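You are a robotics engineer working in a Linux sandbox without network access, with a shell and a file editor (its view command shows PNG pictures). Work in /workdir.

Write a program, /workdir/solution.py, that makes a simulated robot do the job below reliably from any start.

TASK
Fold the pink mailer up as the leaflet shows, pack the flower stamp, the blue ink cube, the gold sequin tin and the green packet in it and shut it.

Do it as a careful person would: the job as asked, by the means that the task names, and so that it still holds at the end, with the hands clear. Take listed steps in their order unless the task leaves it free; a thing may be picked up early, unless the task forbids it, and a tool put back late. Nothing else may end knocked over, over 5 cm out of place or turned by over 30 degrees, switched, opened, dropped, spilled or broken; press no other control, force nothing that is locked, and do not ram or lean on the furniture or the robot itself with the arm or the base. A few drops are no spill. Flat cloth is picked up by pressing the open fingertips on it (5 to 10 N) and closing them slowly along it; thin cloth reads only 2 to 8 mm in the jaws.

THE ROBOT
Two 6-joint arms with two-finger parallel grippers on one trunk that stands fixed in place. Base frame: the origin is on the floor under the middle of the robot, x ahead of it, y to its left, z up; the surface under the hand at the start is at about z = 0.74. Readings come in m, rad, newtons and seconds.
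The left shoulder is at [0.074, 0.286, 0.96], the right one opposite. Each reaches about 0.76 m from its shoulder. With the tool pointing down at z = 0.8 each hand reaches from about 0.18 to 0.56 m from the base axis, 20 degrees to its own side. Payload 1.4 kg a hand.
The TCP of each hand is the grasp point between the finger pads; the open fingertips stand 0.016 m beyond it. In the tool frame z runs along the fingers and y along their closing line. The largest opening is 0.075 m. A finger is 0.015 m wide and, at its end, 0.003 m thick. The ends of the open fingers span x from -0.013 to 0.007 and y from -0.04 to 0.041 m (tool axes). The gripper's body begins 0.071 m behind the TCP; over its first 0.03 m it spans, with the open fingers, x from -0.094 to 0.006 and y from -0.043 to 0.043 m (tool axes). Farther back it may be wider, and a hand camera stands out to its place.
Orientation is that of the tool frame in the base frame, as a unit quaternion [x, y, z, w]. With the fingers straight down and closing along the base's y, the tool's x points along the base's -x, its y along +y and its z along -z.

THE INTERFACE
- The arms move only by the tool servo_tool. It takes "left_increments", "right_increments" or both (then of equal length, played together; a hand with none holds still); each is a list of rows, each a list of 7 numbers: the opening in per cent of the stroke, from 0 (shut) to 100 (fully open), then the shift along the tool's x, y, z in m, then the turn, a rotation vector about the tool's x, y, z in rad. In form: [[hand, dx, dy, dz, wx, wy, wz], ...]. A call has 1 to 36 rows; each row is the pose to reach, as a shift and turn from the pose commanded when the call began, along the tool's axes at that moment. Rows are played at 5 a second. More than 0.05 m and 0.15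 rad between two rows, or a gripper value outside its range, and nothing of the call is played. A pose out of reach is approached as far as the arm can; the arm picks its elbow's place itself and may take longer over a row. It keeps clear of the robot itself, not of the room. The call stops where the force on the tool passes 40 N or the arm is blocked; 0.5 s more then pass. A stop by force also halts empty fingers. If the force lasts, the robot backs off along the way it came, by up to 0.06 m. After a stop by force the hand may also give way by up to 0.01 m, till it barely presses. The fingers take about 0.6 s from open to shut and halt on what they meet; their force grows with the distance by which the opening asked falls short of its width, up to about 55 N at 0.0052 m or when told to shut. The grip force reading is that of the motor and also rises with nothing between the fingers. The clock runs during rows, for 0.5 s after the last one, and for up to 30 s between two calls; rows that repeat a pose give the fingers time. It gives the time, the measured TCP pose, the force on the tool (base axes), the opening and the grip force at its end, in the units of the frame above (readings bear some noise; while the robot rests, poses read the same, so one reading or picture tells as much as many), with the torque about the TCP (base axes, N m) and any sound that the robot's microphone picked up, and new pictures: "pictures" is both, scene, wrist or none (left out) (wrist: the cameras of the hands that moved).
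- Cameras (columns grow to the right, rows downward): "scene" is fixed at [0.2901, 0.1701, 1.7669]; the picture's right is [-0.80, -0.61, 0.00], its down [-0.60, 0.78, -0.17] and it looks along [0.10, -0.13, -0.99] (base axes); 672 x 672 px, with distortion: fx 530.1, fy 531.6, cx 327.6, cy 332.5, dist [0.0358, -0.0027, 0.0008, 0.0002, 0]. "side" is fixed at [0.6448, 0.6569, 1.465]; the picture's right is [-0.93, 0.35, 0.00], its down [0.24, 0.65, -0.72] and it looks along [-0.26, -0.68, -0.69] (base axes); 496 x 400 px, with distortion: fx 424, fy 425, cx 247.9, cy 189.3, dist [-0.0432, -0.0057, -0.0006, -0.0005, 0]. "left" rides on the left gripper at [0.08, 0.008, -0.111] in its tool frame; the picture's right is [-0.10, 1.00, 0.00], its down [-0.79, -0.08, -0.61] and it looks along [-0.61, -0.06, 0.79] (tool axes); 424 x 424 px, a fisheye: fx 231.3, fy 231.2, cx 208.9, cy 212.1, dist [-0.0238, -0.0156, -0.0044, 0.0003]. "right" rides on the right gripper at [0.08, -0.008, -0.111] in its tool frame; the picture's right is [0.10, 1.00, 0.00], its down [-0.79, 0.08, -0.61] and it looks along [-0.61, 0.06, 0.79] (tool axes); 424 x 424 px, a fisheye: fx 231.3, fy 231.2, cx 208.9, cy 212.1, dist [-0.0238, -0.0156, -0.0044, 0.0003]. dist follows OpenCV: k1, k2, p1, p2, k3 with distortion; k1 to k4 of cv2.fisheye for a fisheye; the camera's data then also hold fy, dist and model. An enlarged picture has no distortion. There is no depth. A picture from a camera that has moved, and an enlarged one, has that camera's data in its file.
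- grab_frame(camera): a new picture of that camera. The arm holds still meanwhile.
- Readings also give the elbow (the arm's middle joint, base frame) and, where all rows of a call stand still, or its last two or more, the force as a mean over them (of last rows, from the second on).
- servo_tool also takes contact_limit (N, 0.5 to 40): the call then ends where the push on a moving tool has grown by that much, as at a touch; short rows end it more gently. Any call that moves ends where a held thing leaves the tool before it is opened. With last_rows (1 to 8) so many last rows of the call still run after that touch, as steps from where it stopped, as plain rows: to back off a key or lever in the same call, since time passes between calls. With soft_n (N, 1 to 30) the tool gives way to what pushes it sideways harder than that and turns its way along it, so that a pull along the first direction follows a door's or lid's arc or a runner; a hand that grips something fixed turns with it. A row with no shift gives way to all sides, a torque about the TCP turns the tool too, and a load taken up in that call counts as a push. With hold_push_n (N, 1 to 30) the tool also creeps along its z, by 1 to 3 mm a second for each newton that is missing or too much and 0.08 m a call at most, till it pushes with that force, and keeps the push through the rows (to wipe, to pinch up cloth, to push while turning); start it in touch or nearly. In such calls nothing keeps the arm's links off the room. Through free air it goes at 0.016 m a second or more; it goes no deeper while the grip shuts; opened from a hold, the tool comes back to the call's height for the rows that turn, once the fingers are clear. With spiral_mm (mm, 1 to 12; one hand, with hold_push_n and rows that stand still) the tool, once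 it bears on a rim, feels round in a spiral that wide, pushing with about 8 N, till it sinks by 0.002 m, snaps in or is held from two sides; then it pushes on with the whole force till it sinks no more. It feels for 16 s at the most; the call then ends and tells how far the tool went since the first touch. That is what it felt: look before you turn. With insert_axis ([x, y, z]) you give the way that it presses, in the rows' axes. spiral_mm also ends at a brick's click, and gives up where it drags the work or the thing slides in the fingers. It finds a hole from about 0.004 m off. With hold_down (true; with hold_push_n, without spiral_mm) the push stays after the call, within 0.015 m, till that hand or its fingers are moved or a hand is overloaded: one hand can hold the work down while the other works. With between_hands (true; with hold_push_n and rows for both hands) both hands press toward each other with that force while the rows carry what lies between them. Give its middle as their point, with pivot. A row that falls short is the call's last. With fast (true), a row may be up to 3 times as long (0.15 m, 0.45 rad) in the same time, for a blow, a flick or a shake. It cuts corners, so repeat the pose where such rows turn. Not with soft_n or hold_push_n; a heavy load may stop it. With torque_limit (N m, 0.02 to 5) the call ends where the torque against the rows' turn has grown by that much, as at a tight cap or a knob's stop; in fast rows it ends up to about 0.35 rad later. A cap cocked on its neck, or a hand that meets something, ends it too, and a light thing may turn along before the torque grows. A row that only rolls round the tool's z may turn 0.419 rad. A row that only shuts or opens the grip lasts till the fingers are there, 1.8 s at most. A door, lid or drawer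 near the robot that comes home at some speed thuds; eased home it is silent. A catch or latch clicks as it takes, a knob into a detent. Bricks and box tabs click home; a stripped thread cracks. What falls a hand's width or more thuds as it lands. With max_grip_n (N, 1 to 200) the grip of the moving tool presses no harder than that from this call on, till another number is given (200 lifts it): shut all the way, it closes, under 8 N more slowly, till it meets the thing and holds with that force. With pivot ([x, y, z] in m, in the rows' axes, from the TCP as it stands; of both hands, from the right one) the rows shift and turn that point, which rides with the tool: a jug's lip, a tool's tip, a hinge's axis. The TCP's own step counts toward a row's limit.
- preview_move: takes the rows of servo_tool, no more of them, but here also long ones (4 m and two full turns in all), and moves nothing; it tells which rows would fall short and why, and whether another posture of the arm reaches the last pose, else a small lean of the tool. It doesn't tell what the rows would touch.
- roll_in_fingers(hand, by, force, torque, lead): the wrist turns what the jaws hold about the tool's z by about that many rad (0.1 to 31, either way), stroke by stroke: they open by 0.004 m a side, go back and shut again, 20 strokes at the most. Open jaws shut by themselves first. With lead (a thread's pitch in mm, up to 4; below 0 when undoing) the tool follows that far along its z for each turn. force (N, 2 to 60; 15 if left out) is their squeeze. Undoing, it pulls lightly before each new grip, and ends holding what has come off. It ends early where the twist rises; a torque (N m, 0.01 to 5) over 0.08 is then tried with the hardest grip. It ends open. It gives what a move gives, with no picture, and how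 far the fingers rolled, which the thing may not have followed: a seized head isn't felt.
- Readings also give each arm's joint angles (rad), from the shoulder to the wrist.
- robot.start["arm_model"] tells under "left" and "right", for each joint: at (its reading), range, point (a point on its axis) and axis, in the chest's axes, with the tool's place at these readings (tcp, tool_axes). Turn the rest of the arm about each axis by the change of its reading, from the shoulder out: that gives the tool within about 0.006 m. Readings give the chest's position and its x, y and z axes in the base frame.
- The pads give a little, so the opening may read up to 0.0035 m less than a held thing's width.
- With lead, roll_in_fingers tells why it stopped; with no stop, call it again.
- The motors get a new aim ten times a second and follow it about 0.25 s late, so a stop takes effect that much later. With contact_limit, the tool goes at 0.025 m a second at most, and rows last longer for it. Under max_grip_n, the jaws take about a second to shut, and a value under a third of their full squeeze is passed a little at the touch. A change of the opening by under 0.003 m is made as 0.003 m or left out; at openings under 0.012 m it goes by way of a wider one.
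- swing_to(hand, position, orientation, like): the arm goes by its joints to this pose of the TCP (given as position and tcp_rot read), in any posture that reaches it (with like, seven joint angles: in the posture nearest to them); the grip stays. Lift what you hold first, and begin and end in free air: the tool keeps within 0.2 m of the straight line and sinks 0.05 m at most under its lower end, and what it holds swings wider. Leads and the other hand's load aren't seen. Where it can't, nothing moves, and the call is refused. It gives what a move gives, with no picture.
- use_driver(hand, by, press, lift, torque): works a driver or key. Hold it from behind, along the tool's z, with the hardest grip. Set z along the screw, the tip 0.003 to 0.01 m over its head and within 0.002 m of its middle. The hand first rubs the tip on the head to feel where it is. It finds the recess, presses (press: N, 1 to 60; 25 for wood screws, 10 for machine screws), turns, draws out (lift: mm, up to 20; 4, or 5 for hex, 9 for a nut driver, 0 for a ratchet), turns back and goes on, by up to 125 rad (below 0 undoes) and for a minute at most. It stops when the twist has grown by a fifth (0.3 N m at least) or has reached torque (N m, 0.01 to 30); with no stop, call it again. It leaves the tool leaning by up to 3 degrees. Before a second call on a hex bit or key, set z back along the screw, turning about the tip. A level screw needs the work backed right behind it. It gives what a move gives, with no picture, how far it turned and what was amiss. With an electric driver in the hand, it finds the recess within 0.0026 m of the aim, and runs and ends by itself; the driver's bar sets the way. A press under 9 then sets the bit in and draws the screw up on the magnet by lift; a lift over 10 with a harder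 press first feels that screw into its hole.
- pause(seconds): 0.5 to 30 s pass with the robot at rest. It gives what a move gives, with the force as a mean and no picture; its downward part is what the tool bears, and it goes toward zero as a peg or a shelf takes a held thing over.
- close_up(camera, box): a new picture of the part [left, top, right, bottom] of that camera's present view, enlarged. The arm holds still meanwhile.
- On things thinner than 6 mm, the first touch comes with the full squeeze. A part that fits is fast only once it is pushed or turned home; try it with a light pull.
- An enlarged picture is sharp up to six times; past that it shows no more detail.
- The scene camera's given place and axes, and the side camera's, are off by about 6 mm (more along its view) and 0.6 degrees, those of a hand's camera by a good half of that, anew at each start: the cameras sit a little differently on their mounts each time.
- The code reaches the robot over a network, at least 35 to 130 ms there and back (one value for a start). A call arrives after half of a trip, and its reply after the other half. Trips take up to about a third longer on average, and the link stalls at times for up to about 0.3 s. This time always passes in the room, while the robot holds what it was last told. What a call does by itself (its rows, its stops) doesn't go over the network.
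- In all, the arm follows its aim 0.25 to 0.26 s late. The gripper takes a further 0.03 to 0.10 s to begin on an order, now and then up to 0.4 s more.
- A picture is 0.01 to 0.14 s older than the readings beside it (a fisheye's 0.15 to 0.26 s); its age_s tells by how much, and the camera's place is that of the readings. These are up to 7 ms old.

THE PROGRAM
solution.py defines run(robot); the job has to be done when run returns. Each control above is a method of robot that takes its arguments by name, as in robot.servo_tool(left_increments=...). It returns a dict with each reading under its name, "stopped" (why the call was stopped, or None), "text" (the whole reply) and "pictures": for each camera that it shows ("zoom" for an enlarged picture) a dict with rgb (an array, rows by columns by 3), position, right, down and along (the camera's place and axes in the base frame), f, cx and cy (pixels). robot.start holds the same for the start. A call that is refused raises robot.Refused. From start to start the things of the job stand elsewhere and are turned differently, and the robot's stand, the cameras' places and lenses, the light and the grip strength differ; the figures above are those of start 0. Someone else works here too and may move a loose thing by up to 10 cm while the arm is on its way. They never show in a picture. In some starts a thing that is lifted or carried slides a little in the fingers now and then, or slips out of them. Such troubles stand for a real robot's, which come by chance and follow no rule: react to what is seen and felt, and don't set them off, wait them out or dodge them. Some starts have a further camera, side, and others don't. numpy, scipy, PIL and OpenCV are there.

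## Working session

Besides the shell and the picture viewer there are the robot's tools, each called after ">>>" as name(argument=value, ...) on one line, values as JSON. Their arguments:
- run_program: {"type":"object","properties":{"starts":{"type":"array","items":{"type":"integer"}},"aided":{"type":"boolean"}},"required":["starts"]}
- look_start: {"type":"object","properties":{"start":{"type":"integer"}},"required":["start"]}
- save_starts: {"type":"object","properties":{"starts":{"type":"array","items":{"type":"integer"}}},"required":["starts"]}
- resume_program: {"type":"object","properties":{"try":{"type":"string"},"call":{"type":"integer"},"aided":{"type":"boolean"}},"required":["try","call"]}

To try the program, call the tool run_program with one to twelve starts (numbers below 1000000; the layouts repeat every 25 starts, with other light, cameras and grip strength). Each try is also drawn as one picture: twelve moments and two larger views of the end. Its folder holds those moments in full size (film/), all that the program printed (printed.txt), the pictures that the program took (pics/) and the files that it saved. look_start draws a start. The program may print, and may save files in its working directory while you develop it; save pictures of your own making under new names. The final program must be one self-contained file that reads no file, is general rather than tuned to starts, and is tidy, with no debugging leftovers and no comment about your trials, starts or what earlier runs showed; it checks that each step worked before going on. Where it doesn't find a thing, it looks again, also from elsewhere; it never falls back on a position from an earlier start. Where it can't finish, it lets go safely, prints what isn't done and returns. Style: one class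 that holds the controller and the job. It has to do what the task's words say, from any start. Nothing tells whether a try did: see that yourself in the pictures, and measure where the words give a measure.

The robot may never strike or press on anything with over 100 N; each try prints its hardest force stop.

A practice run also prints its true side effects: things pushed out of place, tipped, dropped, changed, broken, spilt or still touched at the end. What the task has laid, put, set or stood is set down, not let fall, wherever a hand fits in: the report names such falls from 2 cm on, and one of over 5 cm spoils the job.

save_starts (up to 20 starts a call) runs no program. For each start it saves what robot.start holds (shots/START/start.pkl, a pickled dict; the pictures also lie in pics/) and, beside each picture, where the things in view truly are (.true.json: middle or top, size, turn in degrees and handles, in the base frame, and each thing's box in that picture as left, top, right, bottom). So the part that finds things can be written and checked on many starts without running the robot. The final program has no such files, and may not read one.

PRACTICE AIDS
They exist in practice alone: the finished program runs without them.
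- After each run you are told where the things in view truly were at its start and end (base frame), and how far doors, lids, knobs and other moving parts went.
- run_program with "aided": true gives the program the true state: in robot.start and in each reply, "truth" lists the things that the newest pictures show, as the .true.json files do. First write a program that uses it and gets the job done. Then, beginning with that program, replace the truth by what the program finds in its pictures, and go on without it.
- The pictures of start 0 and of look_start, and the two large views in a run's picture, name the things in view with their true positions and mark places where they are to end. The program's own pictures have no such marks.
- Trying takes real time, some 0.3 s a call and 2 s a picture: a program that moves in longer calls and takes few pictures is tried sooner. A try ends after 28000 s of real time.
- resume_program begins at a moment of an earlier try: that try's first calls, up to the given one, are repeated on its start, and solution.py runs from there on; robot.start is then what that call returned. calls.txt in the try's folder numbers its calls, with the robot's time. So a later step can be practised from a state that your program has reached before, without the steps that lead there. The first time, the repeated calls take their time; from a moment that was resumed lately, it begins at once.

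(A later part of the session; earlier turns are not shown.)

```bash
cd /workdir; cat dev/prim.py dev/prim2.py dev/prim3.py dev/prim4.py
```

```text
UP=A(0,0,1)
def nrm(v): return v/np.linalg.norm(v)
def polar(H,u,a,r,back=0):
    a=np.radians(a); e=u*np.cos(a)+UP*np.sin(a); n=u*np.sin(a)-UP*np.cos(a)
    return H+e*r+n*back,e
def padoff(d,h,M,u,g):
    R=M@DOWN; sy=np.sign(R[:,1]@u); x=.006 if R[2,0]<-.05 else (-.0049 if R[2,0]>.05 else .0005)
    d.off[h]=A(x,sy*.0375*g/100,.016)
def strut(d,h,H,u,L,M,N,top,O,g=55,lead=3,dz=3.5):
    padoff(d,h,M,u,g); E=H+u*L
    one(d,h,E+u*5+UP*30,M=M,g=g); one(d,h,E+u*5+UP*8)
    one(d,h,E+u*3.5-UP*dz,step=.005,hold=1); one(d,h,E-UP*dz,F=-u*N,hold=1)
    w=[]
    for a in range(5,top+1,5):
        p,e=polar(H,u,a,L,1.5); w.append(W(d,p+UP*lead,F=-e*N))
    d.go(**{h:w},step=.003,pictures='wrist'); d.angles(O)
    p,e=polar(H,u,top-15,L+12)
    d.go(**{h:[W(d,p,F=(0,0,0)),W(d,p+u*20)]},step=.015,pictures='wrist',hold=1); d.angles(O)
def scoop(d,h,H,u,L,M,a0,top,O,g=55,N=4,dip=12,r1=None,wait=0,back=True):
    padoff(d,h,M,u,g); E,_=polar(H,u,a0,L,1.5); R=M@DOWN; slope=-(R[:,2]@u)/-R[2,2]
    z=max(4,E[2]-dip); T=E+(z-E[2])*(UP+u*slope); v=T-H; r0=np.linalg.norm(v); b0=np.degrees(np.arctan2(v[2],v@u)); r1=r1 or L-16
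    one(d,h,T+u*22+UP*25,T+u*16,M=M,g=g); one(d,h,T,step=.006)
    w=[]
    for a in np.linspace(b0,top,int((top-b0)/8)+2):
        t=np.clip((a-b0)/(70-b0),0,1); p,e=polar(H,u,a,r0+(r1-r0)*t,1.5*t+3*np.clip((a-90)/60,0,1)); w.append(W(d,p,F=-e*N*(1-t)))
    d.go(**{h:w},step=.008,pictures='wrist',hold=1); d.angles(O)
    if wait: d.call('pause',seconds=wait)
    if back:
        rest=.55*(top-12)
        d.go(**{h:[W(d,polar(H,u,a,r1,4)[0]) for a in np.linspace(top,rest-10,8)]+[W(d,polar(H,u,rest-10,L+15,14)[0]+UP*10)]},step=.015,pictures='wrist',hold=1); d.angles(O)
X,Y=A(1,0,0),A(0,1,0)
def fix(d):
    c,B=d.box(); d.e.x[BOX:BOX+2]=c[:2]; d.e.x[BOX+5]=np.arctan2(B[1,0],B[0,0])
def see(d,cams=('scene',),**k):
    t=d.tang(); d.e.bent(3,**t); look(d,cams,**k)
def hold(d,h,H,N=24,yaw=None,p0=8,g=100,z=3):
    d.off[h]=A(.006,0,.016)
    if yaw is None: yaw=azim(d,h,(*H,0))
    M=first(d,h,[(*H,0),(*H,40)],[Rz(yaw)@Ry(-p) for p in range(p0,50,4)])
    d.go(**{h:[W(d,(*H,z+30),M,g),W(d,(*H,z+8))]})
    F=N*.35; d.go(**{h:[W(d,(*H,z)),W(d,F=(0,0,-F))]},step=.005)
    for k in range(4):
        f=d.F(h)[2]
        if f>N-4: break
        F+=min(8,(N-f)*.55); d.go(**{h:[W(d,F=(0,0,-F))]})
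OTHER={'left':'right','right':'left'}
def strut(d,h,H,u,L,M,N,top,O,g=55,lead=3,dz=2.5):
    padoff(d,h,M,u,g); E=H+u*L; o=OTHER[h]; F0=d.force[o]@d.e.box()[1]
    one(d,h,E+u*5+UP*30,M=M,g=g); one(d,h,E+u*5+UP*8)
    one(d,h,E+u*4-UP*dz,step=.005,hold=1)
    ts=(.25,.5,.75,1)
    d.go(**{h:[W(d,E+u*4*(1-t)-UP*dz,F=-u*N*t) for t in ts],o:[W(d,F=F0+u*N*.5*t) for t in ts]},hold=1,pictures='wrist'); d.angles(O)
    w=[]
    for a in range(5,top+1,5):
        p,e=polar(H,u,a,L,1.5); w.append(W(d,p+UP*lead,F=-e*N))
    d.go(**{h:w[:4]},step=.003,pictures='wrist'); d.angles(O)
    d.go(**{h:w[4:]},step=.004,pictures='wrist'); d.angles(O)
    p,e=polar(H,u,top-15,L+12)
    d.go(**{h:[W(d,p,F=(0,0,0)),W(d,p+u*20)],o:[W(d,F=F0)]},step=.015,pictures='wrist',hold=1); d.angles(O)
def strut(d,h,H,u,L,M,N,top,O,g=55,lead=3,dz=2.5,down=6,step=.004):
    padoff(d,h,M,u,g); E=H+u*L; o=OTHER[h]; F0=d.force[o]@d.e.box()[1]
    one(d,h,E+u*5+UP*30,M=M,g=g); one(d,h,E+u*5+UP*8)
    one(d,h,E+u*4-UP*dz,step=.005,hold=1)
    ts=(.25,.5,.75,1)
    d.go(**{h:[W(d,E+u*4*(1-t)-UP*dz,F=-u*N*t-UP*down*t) for t in ts],o:[W(d,F=F0+u*N*.4*t) for t in ts]},hold=1,pictures='wrist'); d.angles(O)
    w=[]
    for a in range(5,top+1,5):
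        p,e=polar(H,u,a,L,1.5); w.append(W(d,p+UP*lead,F=-e*N-UP*down*max(0,1-a/10)))
    d.go(**{h:w[:2]},step=step,pictures='wrist'); d.angles(O)
    d.go(**{h:w[2:5]},step=step,pictures='wrist'); d.angles(O)
    d.go(**{h:w[5:]},step=step,pictures='wrist'); d.angles(O)
    p,e=polar(H,u,top-15,L+12)
    d.go(**{h:[W(d,p,F=(0,0,0)),W(d,p+u*20)],o:[W(d,F=F0)]},step=.015,pictures='wrist',hold=1); d.angles(O)
def over(d,h,H,u,a0,top,r0,r1,Mf,O,y=None,wait=2,back=3):
    """closed fingers push a flap from a0 to top"""
    def w(a,b=back):
        t=np.clip((a-a0)/(top-a0),0,1); return W(d,polar(H,u,a,r0+(r1-r0)*t,b)[0],Mf(t),0)
    d.go(**{h:[w(a) for a in np.linspace(a0,top,14)]},step=.012,pictures='both',hold=1); d.angles(O)
    if wait: d.call('pause',seconds=wait)
    return w
def mir(h,M): S=np.diag([1,SG[h],1]); return S@M@S
def mp(h,p): return A(p[0],SG[h]*p[1],p[2])
def front_ear(d,h,O,gap=9,wait=2):
    M=mir(h,Rx(-28)@Rz(-90)); d.off[h]=A(0,0,.016); z=36
    def w(a,g=75,r=40): a=np.radians(a); return W(d,mp(h,(-61.5+r*np.sin(a)-g/2,94.8+r*np.cos(a),z)),M,g/.75)
    d.go(**{h:[W(d,mp(h,(-115,190,100)),M,60),w(-35,45,48)]}); 
    d.go(**{h:[w(a,g) for a,g in((-15,45),(0,45),(20,45),(40,50),(60,55),(80,60),(100,60),(120,55),(140,45))]},step=.012,pictures='wrist'); d.angles(O)
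    d.go(**{h:[W(d,mp(h,(-63.5+g/2,58,z)),M,g/.75) for g in(28,20,14,gap)]},hold=2,pictures='wrist'); d.angles(O)
    d.call('pause',seconds=wait)
    d.go(**{h:[W(d,mp(h,(-63.5+20,58,z)),M,60),W(d,mp(h,(-43,90,z+60)))]},pictures='both'); d.angles(O)
def back_ear(d,h,O,top=150,lean=38,r=42,wait=2):
    d.off[h]=A(0,0,.010)
    def w(a,g,r=r,z=40): return W(d,mp(h,A(61.5,94.8,z)+Rz(a)@A(0,r,0)),mir(h,Rz(a-90)@Ry(-lean)),g)
    d.go(**{h:[w(0,60,r+60,110)]}); d.go(**{h:[w(0,60)]},pictures='wrist'); d.go(**{h:[w(0,7)]},hold=3); d.angles(O)
    for lo,hi in((0,90),(90,top)):
        d.go(**{h:[w(a,7) for a in np.linspace(lo,hi,9)[1:]]},pictures='both' if hi==top else 'wrist',turn=.13); d.angles(O)
    d.call('pause',seconds=wait)
    d.go(**{h:[w(a,7) for a in np.linspace(top,85,6)[1:]]+[w(85,25),w(85,25),w(80,25,r+40,95)]},pictures='both',turn=.13); d.angles(O)
def ear(d,h,end,O,top=150,r=42,z=38,wait=2,a0=0):
    """end +1 back, -1 front"""
    d.off[h]=A(0,0,.010); wall=d.tang()['back' if end>0 else 'front']
    def w(a,g,r=r,z=z,lean=90):
        p=A(end*(61.5+z/np.tan(np.radians(lean))),94.8,z)+Rz(end*a)@A(0,r,0); b=max(a,a0)
        return W(d,mp(h,p),mir(h,Rz(b-90)@Ry(-38) if end>0 else Rz(90-b)@Ry(-18)),g)
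    d.go(**{h:[w(0,60,r+60,110) if end>0 else w(0,60,r+10,110,80)]}); d.go(**{h:[w(0,60,lean=wall)]},pictures='wrist')
    d.go(**{h:[w(0,30,lean=wall),w(a0,7,lean=(90+wall)/2)]},hold=2); d.angles(O)
    for lo,hi in((a0,90),(90,top)):
        d.go(**{h:[w(a,7) for a in np.linspace(lo,hi,9)[1:]]},pictures='wrist',turn=.13); d.angles(O)
    d.call('pause',seconds=wait)
    d.go(**{h:[w(top-8,25),w(top-15,25)]+[w(a,25) for a in np.linspace(top-15,85,5)[1:]]+[w(85,35,r+(35 if end>0 else -10),100)]},pictures='both',turn=.13); d.angles(O)
def ear(d,h,end,O,top=145,r=44,z=36,wait=2,a0=0):
    """end +1 back, -1 front"""
    d.off[h]=A(0,0,.010); wall=d.tang()['back' if end>0 else 'front']
    def w(a,g,r=r,z=z,lean=82):
        p=A(end*(61.5+z/np.tan(np.radians(lean))),94.8,z)+Rz(end*a)@A(0,r,0); b=max(a,a0)
        return W(d,mp(h,p),mir(h,Rz(b-90)@Ry(-np.interp(a,(80,135),(38,22))) if end>0 else Rz(90-b)@Ry(-18)),g)
    d.go(**{h:[w(0,60,r+60,110) if end>0 else w(0,60,r+10,110)]}); d.go(**{h:[w(0,60,lean=wall)]},pictures='wrist')
    d.go(**{h:[w(0,30,lean=wall),w(a0,9)]},hold=2); d.angles(O)
    for lo,hi in((a0,90),(90,top)):
        d.go(**{h:[w(a,9) for a in np.linspace(lo,hi,9)[1:]]},pictures='wrist',turn=.13); d.angles(O)
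    d.call('pause',seconds=wait)
    d.go(**{h:[w(top-8,25),w(top-15,25)]+[w(a,25) for a in np.linspace(top-15,85,5)[1:]]+[w(85,35,r+(25 if end>0 else -10),95)]},pictures='both',turn=.13); d.angles(O)
def ear(d,h,end,O,top=145,r=44,z=26,wait=2,a0=0):
    """end +1 back, -1 front"""
    d.off[h]=A(0,0,.016); wall=d.tang()['back' if end>0 else 'front']
    def w(a,gap,r=r,z=z,lean=82):
        p=A(end*(61.5+z/np.tan(np.radians(lean))),94.8,z)+Rz(end*a)@A(0,r,0); b=max(a,a0)
        if end>0:
            t=np.clip((a-80)/25,0,1); gap=max(gap,7+23*t); p=p+t*A(-5+6*np.clip((a-105)/40,0,1),2-gap/2,0)
        return W(d,mp(h,p),mir(h,Rz(min(b,90)-90)@Ry(-38) if end>0 else Rz(90-b)@Ry(-18)),gap/.75)
    d.go(**{h:[w(0,45,r+60,110) if end>0 else w(0,45,r+10,110)]}); d.go(**{h:[w(0,45,lean=wall)]},pictures='wrist')
    d.go(**{h:[w(0,22,lean=wall),w(a0,7)]},hold=2); d.angles(O)
    for lo,hi in((a0,90),(90,top)):
        d.go(**{h:[w(a,7) for a in np.linspace(lo,hi,9)[1:]]},pictures='wrist',turn=.13); d.angles(O)
    d.call('pause',seconds=wait)
    d.go(**{h:[w(top-8,19),w(top-15,19)]+[w(a,19) for a in np.linspace(top-15,80,5)[1:]]+[w(80,25,r+(35 if end>0 else 0),95)]},pictures='both',turn=.13); d.angles(O)
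def grab_front(d,h,O,y=50,z=32,pitch=35,wall=None):
    d.off[h]=A(0,0,.016); wall=wall or d.tang()['front']; M=mir(h,Rz(-90)@Ry(-pitch))
    def w(lean,gap,y=y,z=z): return W(d,mp(h,(-61.5-z/np.tan(np.radians(lean)),y,z)),M,gap/.75)
    d.go(**{h:[w(80,45,y+25,105),w(wall-4,45,y+10,70),w(wall,45)]})
    d.go(**{h:[w(wall,20),w(88,8),w(88,0)]},hold=3,max_grip_n=30); d.angles(O)
    def tilt(a,F=0):
        T=Rx(-a); p=A(0,98.2,0)+T@(A(-62.6,y,z)-A(0,98.2,0))
        return W(d,mp(h,p),mir(h,T)@M,None,(0,0,-F))
    return tilt
def chain(d,h,O,tilt,x=-8,pitch=24,r=44):
    o=OTHER[h]; d.off[h]=A(0,0,.016)
    def w(y,z,lean,gap=0,pitch=pitch):
        M=Rx(-lean)@Ry(-pitch); return W(d,mp(h,A(x,y,z)+M@Y*gap/2),mir(h,M),gap/.75)
    d.go(**{h:[w(250,70,42,0,10),w(250,12,42,0,10)],o:[tilt(7)]},pictures='both'); d.angles(O)
    d.go(**{h:[w(214,9,42,0,10)]},step=.01,pictures='wrist'); d.go(**{o:[tilt(0),tilt(0,8)]},turn=.04,pictures='wrist'); d.angles(O)
    def up(a): t=a/90; p,_=polar(A(0,98.2,1.5),Y,a,116-2*t,4*t); return w(p[1],p[2],42,0,10+(pitch-10)*min(1,1.5*t))
    d.go(**{h:[up(a) for a in np.linspace(4,50,6)[1:]]},step=.012,pictures='wrist'); d.angles(O)
    d.go(**{h:[up(a) for a in np.linspace(50,90,6)[1:]]},step=.012,pictures='both'); d.angles(O)
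    def roll(a):
        t=np.radians(min(90,a*.65)); c=A(0,98.2-6.8*np.sin(t),64.6+6.8*np.cos(t))
        p,_=polar(c,Y,90+a,r,np.interp(a,(0,90,180),(4,2.5,1.5))); lean=np.interp(a,(0,70,110,160),(42,20,15,0))
        gap=np.interp(a,(10,70),(0,70)) if a<95 else (np.interp(a,(95,130,170),(114,102,99.7))-p[1])/np.cos(np.radians(lean))
        return w(p[1],p[2],lean,gap)
    for lo,hi in((0,50),(50,90),(90,130),(130,165)):
        d.go(**{h:[roll(a) for a in np.linspace(lo,hi,6)[1:]]},step=.008,pictures='wrist'); d.angles(O)
    d.go(**{h:[w(94.8-g/2,24,0,g) for g in(16,13,10,7)]},hold=3,pictures='both'); d.angles(O); print(d.r[h+'_grasp_force'])
    d.go(**{h:[w(94.8-15,24,0,30),w(94.8-15,24,0,30),w(94.8-15,100,0,30)]},pictures='both'); d.angles(O)
def settle(d,h,n=2,lim=9):
    for k in range(n):
        e=(d.aim(h)[0]-d.tip(h)[0])*A(1,1,0); F=d.force[h]+e*260; F*=min(1,lim/(np.linalg.norm(F)+1e-9))
        d.go(**{h:[(None,None,None,F)]},hold=1,pictures='wrist')
def drag(d,x,y,hd,pts={'left':(0,150),'right':(0,-150)},N=5):
    c0,B0=d.e.box(); h0=np.degrees(np.arctan2(B0[1,0],B0[0,0]))
    M={'left':Rx(-10),'right':Rx(20)@Ry(-12)}
    for h in pts: d.off[h]=A(0,0,.016)
    def pose(h,t,z,F=0):
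        c=c0+(A(x,y,c0[2])-c0)*t; B=Rz(h0+(hd-h0)*t); return (c+B@A(*pts[h],z)/1000,B@M[h]@DOWN,0,A(0,0,-F))
    d.go(**{h:[pose(h,0,70),pose(h,0,12)] for h in pts})
    d.go(**{h:[pose(h,0,3),pose(h,0,3,N)] for h in pts},step=.005,hold=1)
    d.go(**{h:[pose(h,1,3,N)] for h in pts},step=.012,turn=.05,hold=2)
    d.go(**{h:[pose(h,1,3),pose(h,1,90)] for h in pts},pictures='both')
    d.e.x[BOX:BOX+2]=x,y; d.e.x[BOX+5]=np.radians(hd); d.angles('front back')
def start(d,O):
    h='left'; P0=12
    M=Rx(-50)@Ry(-P0); n=Rx(-50)@Y; d.off[h]=A(.006,0,.016)
    def w(y,z,gap): return W(d,A(196,y,z)-n*gap/2,M,gap/.75)
    d.go(left=[w(160,40,28),w(152,5,28)]); d.go(left=[w(120,5,28)],step=.01)
    G=A(196,87.4,1.5)+Rx(38)@A(0,28,0)
    d.go(left=[W(d,G,M,12),W(d,G,M,0)],hold=6,step=.008,max_grip_n=14,pictures='wrist'); d.angles(O); print(d.r['left_grasp_force'])
    unhold(d,'right',50)
    H=(-95,-15); MR=Rx(25)@Rz(90)
    d.go(right=[W(d,(*H,40),MR,50),W(d,(*H,11))]); d.go(right=[W(d,(*H,3)),W(d,F=(0,0,-12))],step=.005)
    def at(a,b): return W(d,A(-61.5,0,1.5)+Ry(-a)@(A(123,0,0)+Ry(-b)@(G-A(61.5,0,1.5))),Ry(-a-b)@M)
    d.go(left=[at(a,min(5,a/6)) for a in np.linspace(0,70,12)[1:]],step=.02,pictures='wrist'); d.angles(O)
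    d.go(left=[at(a,5) for a in(60,50,40,32)],step=.03); unhold(d,'right',50)
    d.go(left=[at(a,5) for a in(20,10,0)],right=[W(d,(-40,-60,70),Rz(25)@Ry(-28),100)],step=.02,pictures='both'); d.angles(O)
    fix(d)
    hold(d,'right',(-22,-45),yaw=25,p0=28); d.angles(O)
    def lid(b,F=0):
        wing=np.interp(b,(10,90),(38,2)); T=Ry(-b)@Rx(wing-38)
        return W(d,A(61.5,0,3)+Ry(-b)@(A(0,87.4,0)+Rx(wing-38)@(G-A(61.5,87.4,1.5))),T@M@Ry(np.interp(b,(5,90),(0,P0+52))),None,Ry(-b)@UP*F)
    d.go(left=[lid(b,b/70) for b in range(10,91,10)],step=.02,pictures='wrist'); d.angles(O)
    d.go(left=[lid(b) for b in (80,70,60,50,42)],step=.02,pictures='wrist'); d.angles(O)
    unhold(d,'right',60); d.go(right=[W(d,(-20,-150,90),Rz(60)@Ry(-30)),W(d,(0,-205,60),Rz(90)@Ry(-30))],pictures='both'); d.angles(O)
    fix(d); hold(d,'right',(0,-212),yaw=90,p0=30,N=27)
    d.go(left=[lid(b,b/70) for b in (50,60,70,80,90,100,110,120,130,134)],step=.02,pictures='both',hold=1); d.angles(O)
    d.go(left=[lid(b) for b in range(130,69,-10)],step=.02,pictures='wrist'); d.angles(O)
    d.go(left=[W(d,g=50)],hold=2,max_grip_n=200); p=laim(d,h)
    d.go(left=[W(d,p+A(0,55,40))],pictures='both'); d.angles(O)
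def front(d,O):
    h='left'; M=Rx(-33)@Ry(-18)@Rz(-90); H=A(-61.5,48,1.5)
    unhold(d,'right',90)
    d.go(left=[W(d,(-60,150,140),M,40)],right=[W(d,(10,-100,110),Rz(90)@Ry(-42),10)],pictures='both')
    fix(d); see(d,('left','right','scene'))
    hold(d,'right',(14,-42),yaw=90,p0=42,N=27,g=10)
    padoff(d,h,M,-X,40); a0=d.tang()['front']; E,_=polar(H,-X,a0,62.8,1.5); T=E+A(3,0,-12)
    one(d,h,T-X*22+UP*30,T-X*16,M=M,g=40); one(d,h,T,step=.006)
    def w(a,F=1): return W(d,polar(H,-X,a,np.interp(a,(20,70),(56,54)),1.5)[0]+UP*3,F=Ry(a)@UP*F*np.interp(a,(20,60,135),(0,2,3.5)))
    d.go(left=[w(a) for a in np.linspace(a0-5,90,8)],step=.01,pictures='wrist'); d.angles(O)
    d.go(left=[w(a) for a in np.linspace(90,138,7)[1:]],step=.01,pictures='wrist',hold=1); d.angles(O)
    d.call('pause',seconds=8)
    d.go(left=[w(a,0) for a in np.linspace(130,62,8)]+[W(d,polar(H,-X,60,80,14)[0]+UP*10)],step=.015,pictures='wrist',hold=1); d.angles(O)
    unhold(d,'right',90)
    d.go(left=[W(d,(-60,190,130))],right=[W(d,(0,-205,90))],pictures='both'); fix(d); d.angles(O)
def ears(d,O):
    see(d,('left','right','scene'))
    hold(d,'right',(0,-212),yaw=90,p0=30,N=27); h='left'
    d.go(left=[W(d,(20,200,130),Rz(-90)@Ry(-38))])
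    ear(d,h,1,O,wait=6); ear(d,h,-1,O,wait=6)
    unhold(d,'right',90)
    d.go(left=[W(d,(-20,150,120)),W(d,(0,205,60),Rz(-90)@Ry(-30),100)],right=[W(d,(20,-210,110))],pictures='both'); d.angles(O)
    fix(d); see(d,('left','right','scene'))
    hold(d,'left',(0,212),yaw=-90,p0=30,N=27)
    h='right'
< truncated lines 231-333 >
...]]},step=.012,pictures='both'); d.angles(O)
def grab_front(d,h,O,y=55,z=32,pitch=35,wall=None,to=86):
    d.off[h]=A(0,0,.016); wall=wall or d.tang()['front']; M=mir(h,Rz(-90)@Ry(-pitch))
    def w(lean,gap,y=y,z=z): return W(d,mp(h,(-61.5-z/np.tan(np.radians(lean)),y,z)),Ry(lean-90)@M if gap<10 else M,gap/.75)
    d.go(**{h:[w(80,40,y+25,105),w(wall-4,40,y+10,70),w(wall,40)]})
    d.go(**{h:[w(wall,20),w(to,8),w(to,0)]},hold=3,max_grip_n=30)
    def tilt(a,F=0):
        T=Rx(-a); p=A(0,98.2,0)+T@(A(-61.5-z/np.tan(np.radians(to)),y,z)-A(0,98.2,0))
        return W(d,mp(h,p),mir(h,T)@Ry(to-90)@M,None,(0,0,-F))
    d.go(**{h:[tilt(0,4)]},pictures='wrist'); d.angles(O)
    return tilt
def drop_front(d,h):
    p=laim(d,h); d.go(**{h:[W(d,F=(0,0,0)),W(d,g=45),W(d),W(d),W(d,p+mp(h,(-4,10,45))),W(d,mp(h,(-40,150,130)))]},max_grip_n=200,pictures='both')
def ear(d,h,end,O,wait=5,r=44,u=30,wall=None):
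    d.off[h]=A(0,0,.016); wall=wall or d.tang()['back' if end>0 else 'front']
    def w(a,out=0,up=0,F=0):
        th=wall-np.interp(a,(90,150),(0,12))*(end>0); E=A(end*np.cos(np.radians(th)),0,np.sin(np.radians(th))); V=A(-end*E[2],0,end*E[0])
        c,s=np.cos(np.radians(a)),np.sin(np.radians(a)); n=Y*s-V*c
        p=A(end*61.5,94.8+out,1.5)+E*u+r*(Y*c+V*s)+n*(6 if end>0 else 4); p[2]=max(p[2],24)+up
        M=Rx(-np.interp(a,(60,100,135),(50,25,8)))@Ry(-np.interp(a,(0,60,100,135),(15,45,45,39))) if end>0 else Rz(-90)@Ry(-33)
        return W(d,mp(h,p),mir(h,M),0,mp(h,-n*F))
    a0=-35 if end>0 else -42; top=148 if end>0 else 150
    d.go(**{h:[w(a0,70 if end>0 else 30,75),w(a0,45 if end>0 else 10,10),w(a0)]})
    d.go(**{h:[w(a,F=1) for a in np.linspace(a0,90,9)[1:]]},step=.015,pictures='wrist'); d.angles(O)
    d.go(**{h:[w(a,F=1.3) for a in np.linspace(90,top,6)[1:]]},step=.015,pictures='wrist',hold=1); d.angles(O)
    d.call('pause',seconds=wait)
    d.go(**{h:[w(a) for a in np.linspace(top,70,6)[1:]]+[w(70,15,10),w(70,25,75)]},pictures='both'); d.angles(O)
def crush(d,h,w,a0,O,N=12):
    for a in np.arange(a0,a0+25,3):
        d.go(**{h:[w(a)]},hold=1,pictures='wrist'); d.angles(O)
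        if d.F(h)[2]>N: break
    d.call('pause',seconds=7); return a
def back(d,O):
    h='left'; d.off[h]=A(0,0,.016); a0=d.tang()['back']-16
    Mf=lambda a:Rx(np.interp(a,(90,150),(-50,-22)))@Ry(-5)
    def w(a,F=1,out=0):
        return W(d,polar(A(61.5,np.interp(a,(70,110),(70,40))+out,1.5),X,a,np.interp(a,(60,100,135),(75,60,54)),6)[0],Mf(a),0,Ry(-a)@UP*F*np.interp(a,(70,135),(0,3.5)))
    d.go(left=[w(a0,0,110)]); d.go(left=[w(a0,0)],step=.015,pictures='wrist'); d.angles(O)
    for lo,hi in((a0,100),(100,142)):
        d.go(left=[w(a) for a in np.linspace(lo,hi,7)[1:]],step=.012,pictures='wrist'); d.angles(O)
    top=crush(d,h,w,145,O)
    d.go(left=[w(a,0) for a in np.linspace(top,66,10)[1:]]+[w(66,0,110)],step=.02,pictures='both'); d.angles(O)
def front(d,O):
    h='left'; M=Rx(-33)@Ry(-18)@Rz(-90); H=A(-61.5,48,1.5)
    unhold(d,'right',90)
    d.go(left=[W(d,(-20,190,120)),W(d,(-60,150,140),M,40)],right=[W(d,(10,-100,110),Rz(90)@Ry(-42),10)],pictures='both')
    fix(d); see(d,('left','right','scene'))
    hold(d,'right',(14,-42),yaw=90,p0=42,N=27,g=10)
    padoff(d,h,M,-X,40); a0=d.tang()['front']; E,_=polar(H,-X,a0,62.8,1.5); T=E+A(3,0,-12)
    one(d,h,T-X*22+UP*30,T-X*16,M=M,g=40); one(d,h,T,step=.006)
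    def w(a,F=1): return W(d,polar(H,-X,a,np.interp(a,(20,70),(56,54)),1.5)[0]+UP*3,F=Ry(a)@UP*F*np.interp(a,(20,60,135),(0,2,3.5)))
    d.go(left=[w(a) for a in np.linspace(a0-5,90,8)],step=.01,pictures='wrist'); d.angles(O)
    d.go(left=[w(a) for a in np.linspace(90,138,7)[1:]],step=.01,pictures='wrist',hold=1); d.angles(O)
    top=crush(d,h,w,142,O)
    d.go(left=[w(a,0) for a in np.linspace(top,66,8)]+[W(d,polar(H,-X,60,80,14)[0]+UP*10)],step=.015,pictures='wrist',hold=1); d.angles(O)
    unhold(d,'right',90)
    d.go(left=[W(d,(-60,190,130))],right=[W(d,(-40,-120,110))],pictures='both'); fix(d); d.angles(O)
def back(d,O,top=153):
    h='left'; d.off[h]=A(.006,0,.016); a0=d.tang()['back']-22
    def w(a,F=1,out=0):
        M=Rx(-np.interp(a,(90,105,125,137),(62,48,20,0)))@Ry(-np.interp(a,(80,100),(8,0)))
        p=polar(A(61.5,np.interp(a,(80,130),(72,30))+out,1.5),X,a,np.interp(a,(40,90,115),(52,35,54)),np.interp(a,(100,137),(3,0)))[0]
        return W(d,p,M,0,A(-1,0,0)*F*np.interp(a,(70,135,150),(0,2.5,4)))
    d.go(left=[w(a0,0,110)]); d.go(left=[w(a0,0)],step=.015,pictures='wrist'); d.angles(O)
    for lo,hi in((a0,75),(75,100),(100,120),(120,137)):
        d.go(left=[w(a) for a in np.linspace(lo,hi,5)[1:]],step=.012,pictures='wrist'); d.angles(O)
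    for a in range(141,170,4):
        d.go(left=[w(a)],hold=1,pictures='wrist'); d.angles(O)
        if d.tang()['back']>top: break
    d.call('pause',seconds=7)
    d.go(left=[w(a,0) for a in np.linspace(a,76,12)[1:]]+[w(70,0,110)],step=.02,pictures='both'); d.angles(O)
def front(d,O):
    h='left'; M=Rx(-33)@Ry(-18)@Rz(-90); H=A(-61.5,48,1.5)
    unhold(d,'right',90)
    d.go(left=[W(d,(-20,190,120)),W(d,(-60,150,140),M,40)],right=[W(d,(10,-100,110),Rz(90)@Ry(-42),10)],pictures='both')
    fix(d); see(d,('left','right','scene'))
    hold(d,'right',(10,-42),yaw=90,p0=42,N=22,g=10)
    padoff(d,h,M,-X,40); a0=d.tang()['front']; E,_=polar(H,-X,a0,62.8,1.5); T=E+A(3,0,-12)
    one(d,h,T-X*22+UP*30,T-X*16,M=M,g=40); one(d,h,T,step=.006)
    def w(a,F=1): return W(d,polar(H,-X,a,np.interp(a,(20,70),(56,54)),1.5)[0]+UP*3,F=Ry(a)@UP*F*np.interp(a,(20,60,135),(0,2,3.5)))
    d.go(left=[w(a) for a in np.linspace(a0-5,138,14)],step=.01,pictures='wrist',hold=1); d.angles(O)
    d.call('pause',seconds=6)
    d.go(left=[w(a,0) for a in np.linspace(130,62,8)]+[W(d,polar(H,-X,60,80,14)[0]+UP*10)],step=.015,pictures='wrist',hold=1); d.angles(O)
    unhold(d,'right',90)
    d.go(left=[W(d,(-60,190,130))],right=[W(d,(-40,-120,110))],pictures='both'); fix(d); d.angles(O)
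def repush(d,h,O,to=96):
    d.off[h]=A(.006,0,.016); M=mir(h,Rx(-62)@Ry(-12))
    def w(a,out=0,F=0): return W(d,mp(h,polar(A(61.5,78+out,1.5),X,a,np.interp(a,(40,90),(52,38)),3)[0]),M,0,(-F,0,0))
    d.go(**{h:[w(45,100)]}); d.go(**{h:[w(45)]},step=.015,pictures='wrist'); d.angles(O)
    d.go(**{h:[w(a,F=2) for a in np.linspace(45,to,6)[1:]]},step=.01,hold=1,pictures='wrist'); d.angles(O)
    d.go(**{h:[w(65),w(65,100)]},pictures='both'); d.angles(O)
def rollw(d,h,x=-8,pitch=24,r=44):
    def w(y,z,lean,gap=0,pitch=pitch):
        M=Rx(-lean)@Ry(-pitch); return W(d,mp(h,A(x,y,z)+M@Y*gap/2),mir(h,M),gap/.75)
    def roll(a):
        t=np.radians(min(90,a*.65)); c=A(0,98.2-6.8*np.sin(t),64.6+6.8*np.cos(t))
        p,_=polar(c,Y,90+a,r,np.interp(a,(0,90,180),(4,2.5,1.5))); lean=np.interp(a,(0,70,110,160),(42,20,15,0))
        gap=np.interp(a,(10,70),(0,70)) if a<95 else (np.interp(a,(95,130,170),(114,102,99.7))-p[1])/np.cos(np.radians(lean))
        return w(p[1],p[2],lean,gap)
    return w,roll
def earpt(end,th,e,u=50.1,i=47):
    th,e=np.radians([th,e]); v=i*np.sin(e)
    return A(end*(61.5+u*np.cos(th)-v*np.sin(th)),94.8+i*np.cos(e),1.5+u*np.sin(th)+v*np.cos(th))
def tips(d,h,O,N=8):
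    t=d.tang(); S='L' if h=='left' else 'R'; d.off[h]=A(.0005,0,.016)
    def w(th,dz=0,F=0):
        b=earpt(1,max(th,t['back']),t['bear'+S]); f=earpt(-1,max(th,t['front']),t['fear'+S]); v=b-f
        p=(b+f)/2; p[2]=earpt(1,th,90)[2]+dz
        return W(d,mp(h,p),mir(h,Rz(-90+np.degrees(np.arctan2(v[1],v[0])))@Ry(-4)),(np.hypot(v[0],v[1])-3)/.75,(0,0,-F))
    a0=min(t['back'],t['front'])
    d.go(**{h:[w(a0,50),w(a0,9)]},pictures='wrist'); d.angles(O)
    for lo,hi in((a0,75),(75,84),(84,91)):
        d.go(**{h:[w(a) for a in np.linspace(lo,hi,4)[lo>a0:]]},step=.003,pictures='wrist',hold=1); d.angles(O)
    d.go(**{h:[w(91,0,N*.4)]},pictures='wrist',hold=1); d.angles(O)
def front(d,O,top=154):
    h='left'; M=Rx(-33)@Ry(-18)@Rz(-90); H=A(-61.5,48,1.5)
    unhold(d,'right',90)
    d.go(left=[W(d,(-20,190,120)),W(d,(-60,150,140),M,40)],right=[W(d,(10,-100,110),Rz(90)@Ry(-42),10)],pictures='both')
    fix(d); see(d,('left','right','scene'))
    hold(d,'right',(16,-42),yaw=90,p0=42,N=24,g=10)
    padoff(d,h,M,-X,40); a0=d.tang()['front']; E,_=polar(H,-X,a0,62.8,1.5); T=E+A(3,0,-12)
    one(d,h,T-X*22+UP*30,T-X*16,M=M,g=40); one(d,h,T,step=.006)
    def w(a,F=1): return W(d,polar(H,-X,a,np.interp(a,(20,70),(56,54)),1.5)[0]+UP*3,F=Ry(a)@UP*F*np.interp(a,(20,60,135),(0,2,3.5)))
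    d.go(left=[w(a) for a in np.linspace(a0-5,142,14)],step=.01,pictures='wrist',hold=1); d.angles(O)
    for a in range(147,175,4):
        d.go(left=[w(a)],hold=1,pictures='wrist'); d.angles(O)
        if d.tang()['front']>top or d.F(h)[2]>25: break
    d.call('pause',seconds=7)
    d.go(left=[w(a,0) for a in np.linspace(a,70,8)]+[W(d,polar(H,-X,60,80,14)[0]+UP*10)],step=.015,pictures='wrist',hold=1); d.angles(O)
    unhold(d,'right',90)
    d.go(left=[W(d,(-60,190,130))],right=[W(d,(-40,-120,110))],pictures='both'); fix(d); d.angles(O)
def tang(s):
    t={n:s.truth['pink mailer '+k]['now'] for n,k in TRUE.items() if 'pink mailer '+k in s.truth}
    for n,e in(('front','fear'),('back','bear')):
        v=max((s.truth['pink mailer '+TRUE[e+k]] for k in 'LR'),key=lambda v:v['n'])
        if v['n']>s.truth['pink mailer '+TRUE[n]]['n']:
            a=np.array(v['axis']); a=a*np.sign(a[2])@s.box()[1]; t[n]=np.degrees(np.arctan2(a[2],a[0]*(1 if n=='back' else -1)))
    return t
def angles(s,only):
    m=s.truth['pink mailer']; t=s.tang()
    print('   ang:',' '.join(f"{n}={t[n]:.1f}{'' if s.truth['pink mailer '+TRUE[n]]['n']==s.n else '*'}" for n in only.split() if n in t),'|',m['centre'],m['yaw']+90,m['tilt'])
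Dev.tang=tang; Dev.angles=angles
def sync(d,h):
    p,R=d.e.kin[h].fk(d.q[h]); d.save()
    r=d.call('swing_to',hand=h,position=list(map(float,p)),orientation=list(map(float,Rot.from_matrix(R).as_quat())))
    d.cmd[h]=(p,R); d.force[h]=np.zeros(3); d.tell(h)
def ear(d,h,end,O,wait=5,r=44,u=30,wall=None):
    d.off[h]=A(0,0,.016); wall=wall or d.tang()['back' if end>0 else 'front']
    def w(a,out=0,up=0,F=0,dx=0):
        th=wall-np.interp(a,(90,150),(0,12))*(end>0); E=A(end*np.cos(np.radians(th)),0,np.sin(np.radians(th))); V=A(-end*E[2],0,end*E[0])
        c,s=np.cos(np.radians(a)),np.sin(np.radians(a)); n=Y*s-V*c
        p=A(end*(61.5+dx),94.8+out,1.5)+E*u+r*(Y*c+V*s)+n*(6 if end>0 else 4); p[2]=max(p[2],24)+up
        M=Rx(-np.interp(a,(60,100,135),(50,25,8)))@Ry(-np.interp(a,(0,60,100,135),(15,45,45,39))) if end>0 else Rz(-90)@Ry(-33)
        return W(d,mp(h,p),mir(h,M),0,mp(h,-n*F))
    a0=-45; top=148 if end>0 else 146
    d.go(**{h:[w(a0,70 if end>0 else 30,75,dx=18),w(a0,40 if end>0 else 10,10,dx=18),w(a0,dx=14)]})
    d.go(**{h:[w(a,F=1) for a in np.linspace(a0,90,10)]},step=.015,pictures='wrist'); d.angles(O)
    d.go(**{h:[w(a,F=1.3) for a in np.linspace(90,top,6)[1:]]},step=.015,pictures='wrist',hold=1); d.angles(O)
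    d.call('pause',seconds=wait)
    d.go(**{h:[w(a) for a in np.linspace(top,70,6)[1:]]+[w(70,15,10),w(70,25,75)]},pictures='both'); d.angles(O)
_call=Dev.call
def call(s,name,**kw):
    r=_call(s,name,**kw)
    for l in r.get('text','').split('\n'):
        if any(w in l.lower() for w in('sound','click','thud','heard','micro')): print('   >>',s.n,l[:200],{k:v for k,v in r.items() if 'sound' in k or 'hear' in k})
    return r
Dev.call=call
def grab_side(d,h,O,x=-8,z=30,pitch=24):
    d.off[h]=A(0,0,.016); M=mir(h,Ry(-pitch))
    def w(a=0,F=0,gap=0,up=0):
        T=Rx(-a); e=A(0,98.2,0); return W(d,mp(h,e+T@(A(x,94.8,z+up)-e)),mir(h,T)@M,gap/.75,(0,0,-F))
    d.go(**{h:[w(gap=32,up=65),w(gap=32)]}); d.go(**{h:[w(gap=14),w()]},hold=3,max_grip_n=30); d.go(**{h:[w(0,4)]},pictures='wrist'); d.angles(O)
    return w
def side(d,h,O,tilt):
    o=OTHER[h]; under(d,h,O,tilt); d.go(**{o:[tilt(0,5)]}); lift(d,h,O); w,roll=rollw(d,h)
    for lo,hi in((0,45),(45,85),(85,105),(105,130),(130,150),(150,165)):
        d.go(**{h:[roll(a) for a in np.linspace(lo,hi,4)[1:]]},step=.008,pictures='wrist'); d.angles(O)
    for g_ in(16,12,9):
        d.go(**{h:[w(94.8-g_/2,24,0,g_)]},hold=3,pictures='both'); d.angles(O); print(d.r[h+'_grasp_force'])
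    d.go(**{h:[w(94.8-15,24,0,30),w(94.8-15,24,0,30),w(94.8-15,100,0,30)]},pictures='both'); d.angles(O)
def press_top(d,h,O,N=15):
    d.off[h]=A(0,0,.016); M=mir(h,Ry(-12)@Rz(-90))
    one(d,h,mp(h,(0,94,90)),mp(h,(0,94,76)),M=M,g=0)
    for z in(70,68,66,64,62,60,58):
        one(d,h,mp(h,(0,94,z)),hold=1,pictures='wrist'); d.angles(O)
        if d.F(h)[2]>N: break
    one(d,h,mp(h,(0,94,100)),pictures='both'); d.angles(O)
def press_top(d,h,O,N=24,y=92.5,x=0):
    d.off[h]=A(0,0,.016); M=mir(h,Ry(-4))
    one(d,h,mp(h,(x,y,90)),mp(h,(x,y,76)),M=M,g=0)
    for z in(68,65,62,59,56,53,50):
        one(d,h,mp(h,(x,y,z)),hold=1,pictures='wrist'); d.angles(O)
        if d.F(h)[2]>N: break
    one(d,h,mp(h,(x,y,100)),pictures='both'); d.angles(O)
def seat(d,h,O):
    w,roll=rollw(d,h)
    d.go(**{h:[w(94.3,30,0,0)]},hold=3,max_grip_n=55); d.go(**{h:[w(94.3,29,0,0)]},hold=3,pictures='wrist',max_grip_n=14); d.angles(O)
    for z in(23,19,15,11):
        r=d.go(**{h:[w(94.3,z,0,0)]},hold=1,pictures='wrist'); d.angles(O)
        if 'click' in (r.get('heard') or '') or d.F(h)[2]>30: break
    d.go(**{h:[w(94.3-15,z+5,0,30)]},hold=2,max_grip_n=200); d.go(**{h:[w(94.8-15,100,0,30)]},pictures='wrist'); d.angles(O)
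def stand(d,h,O,N=22,x=-5,lean=30,gap=60):
    d.off[h]=A(.006,0,.016); M=mir(h,Rz(-90)@Ry(-lean))
    one(d,h,mp(h,(x,100,100)),mp(h,(x,94,74)),M=M,g=gap/.75)
    F=N*.3; d.go(**{h:[W(d,mp(h,(x,94,66))),W(d,F=(0,0,-F))]},step=.005,hold=1,pictures='wrist'); d.angles(O)
    for k in range(4):
        f=d.F(h)[2]
        if f>N-3: break
        F+=min(8,(N-f)*.55); d.go(**{h:[W(d,F=(0,0,-F))]},pictures='wrist'); d.angles(O)
def lidpt(L,r,y,w=0,b=88): return A(61.5,0,1.5)+Ry(-b)@A(63.2,0,0)+Ry(-L)@A(r,y,w)
def pinch(d,h,O,L0,L=96,lean=55,r=104,y=42):
    d.off[h]=A(0,0,.016)
    def w(L,gap,out=0,r=r): 
        M=Ry(90-L)@Rz(-90)@Ry(-lean); return W(d,mp(h,lidpt(L,r,y)+M@UP*out),mir(h,M),gap/.75)
    d.go(**{h:[w(L0,60,100,r+30)]}); d.go(**{h:[w(L0,60,60,r+8),w(L0,60)]},pictures='wrist')
    d.go(**{h:[w(L0,20),w(L0,0)]},hold=3,max_grip_n=40); d.go(**{h:[w(L,0)]},pictures='wrist'); d.angles(O)
    return w
def wing(d,h,O,L=96,top=160,wait=5,r=74,rad=40):
    d.off[h]=A(0,0,.016)
    def w(a,F=0,out=0):
        c,s=np.cos(np.radians(a)),np.sin(np.radians(a)); n=A(0,s,-c)
        M=Ry(90-L-np.interp(a,(60,150),(0,22)))@Rz(-90)@Ry(-55)
        return W(d,mp(h,lidpt(L,r,87.4+rad*c+4*n[1]+out,rad*s+4*n[2])),mir(h,M),0,mp(h,-Ry(-L)@n*F))
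    d.go(**{h:[w(-25,0,70)]}); d.go(**{h:[w(-25)]})
    d.go(**{h:[w(a,1) for a in np.linspace(-25,90,9)[1:]]},step=.015,pictures='wrist'); d.angles(O)
    d.go(**{h:[w(a,1.5) for a in np.linspace(90,top,7)[1:]]},step=.015,pictures='wrist',hold=1); d.angles(O)
    d.call('pause',seconds=wait)
    d.go(**{h:[w(a) for a in np.linspace(top,75,6)[1:]]+[w(75,0,70)]},pictures='both'); d.angles(O)
```

```bash
cd /workdir; sed -n 228,302p dev/prim.py | grep -n "^def" ; grep -n "^def" dev/prim2.py; awk '/^def under/,/^def grab_front/' dev/prim2.py | tail -40; for f in e18 e50 e51 e52 e55; do echo "## $f"; cat dev/$f.py; done
```

```text
7:def ear(d,h,end,O,wait=5,r=42,u=28):
21:def ears(d,O):
33:def ear(d,h,end,O,wait=5,r=44,u=30):
47:def grab_ear(d,h,O,wall):
55:def rise(d,h,O,tilt,x=-8,pitch=24):
64:def roll(d,h,O,x=-8,pitch=24,r=44):
1:def ear(d,h,end,O,wait=5,r=44,u=30):
15:def press_ears(d,h,O,lean=5,N=12):
24:def under(d,h,O,tilt,x=-8):
28:def lift(d,h,O,x=-8,pitch=24):
32:def grab_front(d,h,O,y=55,z=32,pitch=35,wall=None,to=86):
42:def drop_front(d,h):
44:def ear(d,h,end,O,wait=5,r=44,u=30,wall=None):
58:def crush(d,h,w,a0,O,N=12):
63:def back(d,O):
73:def front(d,O):
def under(d,h,O,tilt,x=-8):
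    o=OTHER[h]; d.off[h]=A(0,0,.016); M=mir(h,Rx(-42)@Ry(-10))
    d.go(**{h:[W(d,mp(h,(x,255,90)),M,0),W(d,mp(h,(x,255,12)))]}); d.go(**{o:[tilt(7)]},pictures='both',turn=.06); d.angles(O)
    d.go(**{h:[W(d,mp(h,(x,214,9)))]},step=.01,pictures='wrist'); d.go(**{o:[tilt(0)]},turn=.04,pictures='wrist'); d.angles(O)
def lift(d,h,O,x=-8,pitch=24):
    def up(a): t=a/90; p,_=polar(A(x,98.2,1.5),Y,a,116-2*t,4*t); return W(d,mp(h,p),mir(h,Rx(-42)@Ry(-10-(pitch-10)*min(1,1.5*t))),0)
    d.go(**{h:[up(a) for a in np.linspace(4,50,6)[1:]]},step=.012,pictures='wrist'); d.angles(O)
    d.go(**{h:[up(a) for a in np.linspace(50,90,6)[1:]]},step=.012,pictures='both'); d.angles(O)
def grab_front(d,h,O,y=55,z=32,pitch=35,wall=None,to=86):
## e18
def run(robot):
    d=Bot(robot,('022_start12',18)); O='front back lid wingL'; h='left'
    X,Y=A(1,0,0),A(0,1,0)
    one(d,h,(-100,60,70),M=Rz(-90),g=55)
    hold(d,'right',(150,-50))
    H=A(-61.5,35,1.5)
    strut(d,h,H,-X,62.8,Ry(-9)@Rz(-90),11,60,O)
    scoop(d,h,H,-X,62.8,Ry(-15)@Rz(-90),d.tang()['front'],105,O,N=6)
    H=A(192,87.4,1.5)
    ML=first(d,h,[(192,144,-3),(192,90,60)],[Rx(-9)@Ry(-p) for p in range(0,50,4)])
    one(d,h,(-80,60,110),(150,150,90),M=Rz(-45))
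    strut(d,h,H,Y,53.1,ML,9,60,O)
    ML=first(d,h,[(192,144,-3),(192,90,60),(192,50,10)],[Rx(-28)@Ry(-p) for p in range(0,50,4)])
    scoop(d,h,H,Y,53.1,ML,d.tang()['wingL'],175,O,wait=3)
    d.save()
## e50
def run(robot):
    d=Bot(robot,('052_start12',60)); O='front back lid wingL bearL bearR'; P0=12; M=Rx(-50)@Ry(-P0); G=A(196,87.4,1.5)+Rx(38)@A(0,28,0)
    def lid(b,L,wing=2,F=0):
        T=Ry(-L)@Rx(wing-38); H=A(61.5,0,3)+Ry(-b)@A(63.2,0,0)
        return W(d,H+Ry(-L)@(A(0,87.4,0)+Rx(wing-38)@(G-A(124.7,87.4,1.5))),T@M@Ry(P0+52),None,(0,0,-F))
    d.go(left=[lid(134,120,2,1),lid(136,100,2,2)],step=.012,pictures='both',hold=1,max_grip_n=45); d.angles(O)
    for b in range(141,176,4):
        d.go(left=[lid(b,100,2,4)],hold=1,pictures='wrist'); d.angles(O)
        if d.tang()['back']>154 or d.F('left')[2]>30: break
    d.call('pause',seconds=7); d.zoom('scene',d.at(30,0,30),.15); d.angles(O)
    d.go(left=[lid(140,100),lid(120,110,-10),lid(100,112,-20),lid(90,112,-28)],step=.02,pictures='wrist',hold=1); d.angles(O)
    d.go(left=[lid(85,95,-12),lid(82,82,0)],step=.02,pictures='wrist'); d.angles(O)
    d.go(left=[W(d,g=50)],hold=2,max_grip_n=200)
    p,R=d.aim('left'); d.go(left=[(p-R[:,2]*.05,)],pictures='both'); d.angles(O)
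    d.save()
## e51
def run(robot):
    d=Bot(robot,('070_start12',75)); O='front back lid fearL fearR'
    fix(d); front(d,O); O='front back lid fearL bearL fearR bearR'
    see(d,('left','right','scene')); h='left'
    grab_front(d,'right',O,to=88); fix(d)
    ear(d,h,-1,O,wall=88); ear(d,h,1,O); fix(d)
    tilt=grab_front(d,'left',O,wall=88,to=90); drop_front(d,'right'); d.angles(O); fix(d)
    h='right'
    ear(d,h,-1,O,wall=88); ear(d,h,1,O); fix(d)
    repush(d,h,O); fix(d)
    O='front back fearR bearR bearL outerR topR innerR'
    under(d,h,O,tilt); d.go(left=[tilt(0,5)]); lift(d,h,O); w,roll=rollw(d,h)
    for lo,hi in((0,45),(45,85),(85,105),(105,130),(130,150),(150,165)):
        d.go(**{h:[roll(a) for a in np.linspace(lo,hi,4)[1:]]},step=.008,pictures='wrist'); d.angles(O)
    for g_ in(16,12,9):
        d.go(**{h:[w(94.8-g_/2,24,0,g_)]},hold=3,pictures='both'); d.angles(O); print(d.r[h+'_grasp_force'])
    d.go(**{h:[w(94.8-15,24,0,30),w(94.8-15,24,0,30),w(94.8-15,100,0,30)]},pictures='both'); d.angles(O)
    d.save()
## e52
def run(robot):
    d=Bot(robot,('071_start12',142)); O='front back outerR topR innerR'
    sync(d,'right'); fix(d); press_top(d,'right',O)
    tilt=grab_side(d,'right',O); drop_front(d,'left'); sync(d,'left'); fix(d)
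    O='front back fearL bearL outerL topL innerL topR innerR'
    side(d,'left',O,tilt); sync(d,'left'); press_top(d,'left',O)
    d.save()
## e55
def run(robot):
    d=Bot(robot,('072_start12',169)); O='outerL topL innerL topR innerR'; h='left'
    w,roll=rollw(d,h)
    d.go(left=[w(94.8-13,25,0,28)],hold=1,pictures='wrist'); d.angles(O)
    d.go(left=[w(94.8-11,27,0,22),w(94.8-8,29,0,16),w(94.8-5,31,0,10),w(93.8,32,0,0)],hold=3,pictures='wrist'); d.angles(O); print(d.r['left_grasp_force'])
    d.go(left=[w(93.8,30,0,0)],hold=3,pictures='wrist',max_grip_n=14); d.angles(O); print(d.r['left_grasp_force'])
    for z in(26,23,20,17,14):
        d.go(left=[w(93.8,z,0,0)],hold=1,pictures='wrist'); d.angles(O); print(d.r['left_grasp_force'])
        if d.F(h)[2]>30: break
    d.go(left=[w(93.8-15,z+3,0,30)],hold=2,pictures='wrist',max_grip_n=200); d.angles(O)
    d.go(**{h:[w(94.8-15,100,0,30)]},pictures='both'); d.angles(O)
    d.save()
```

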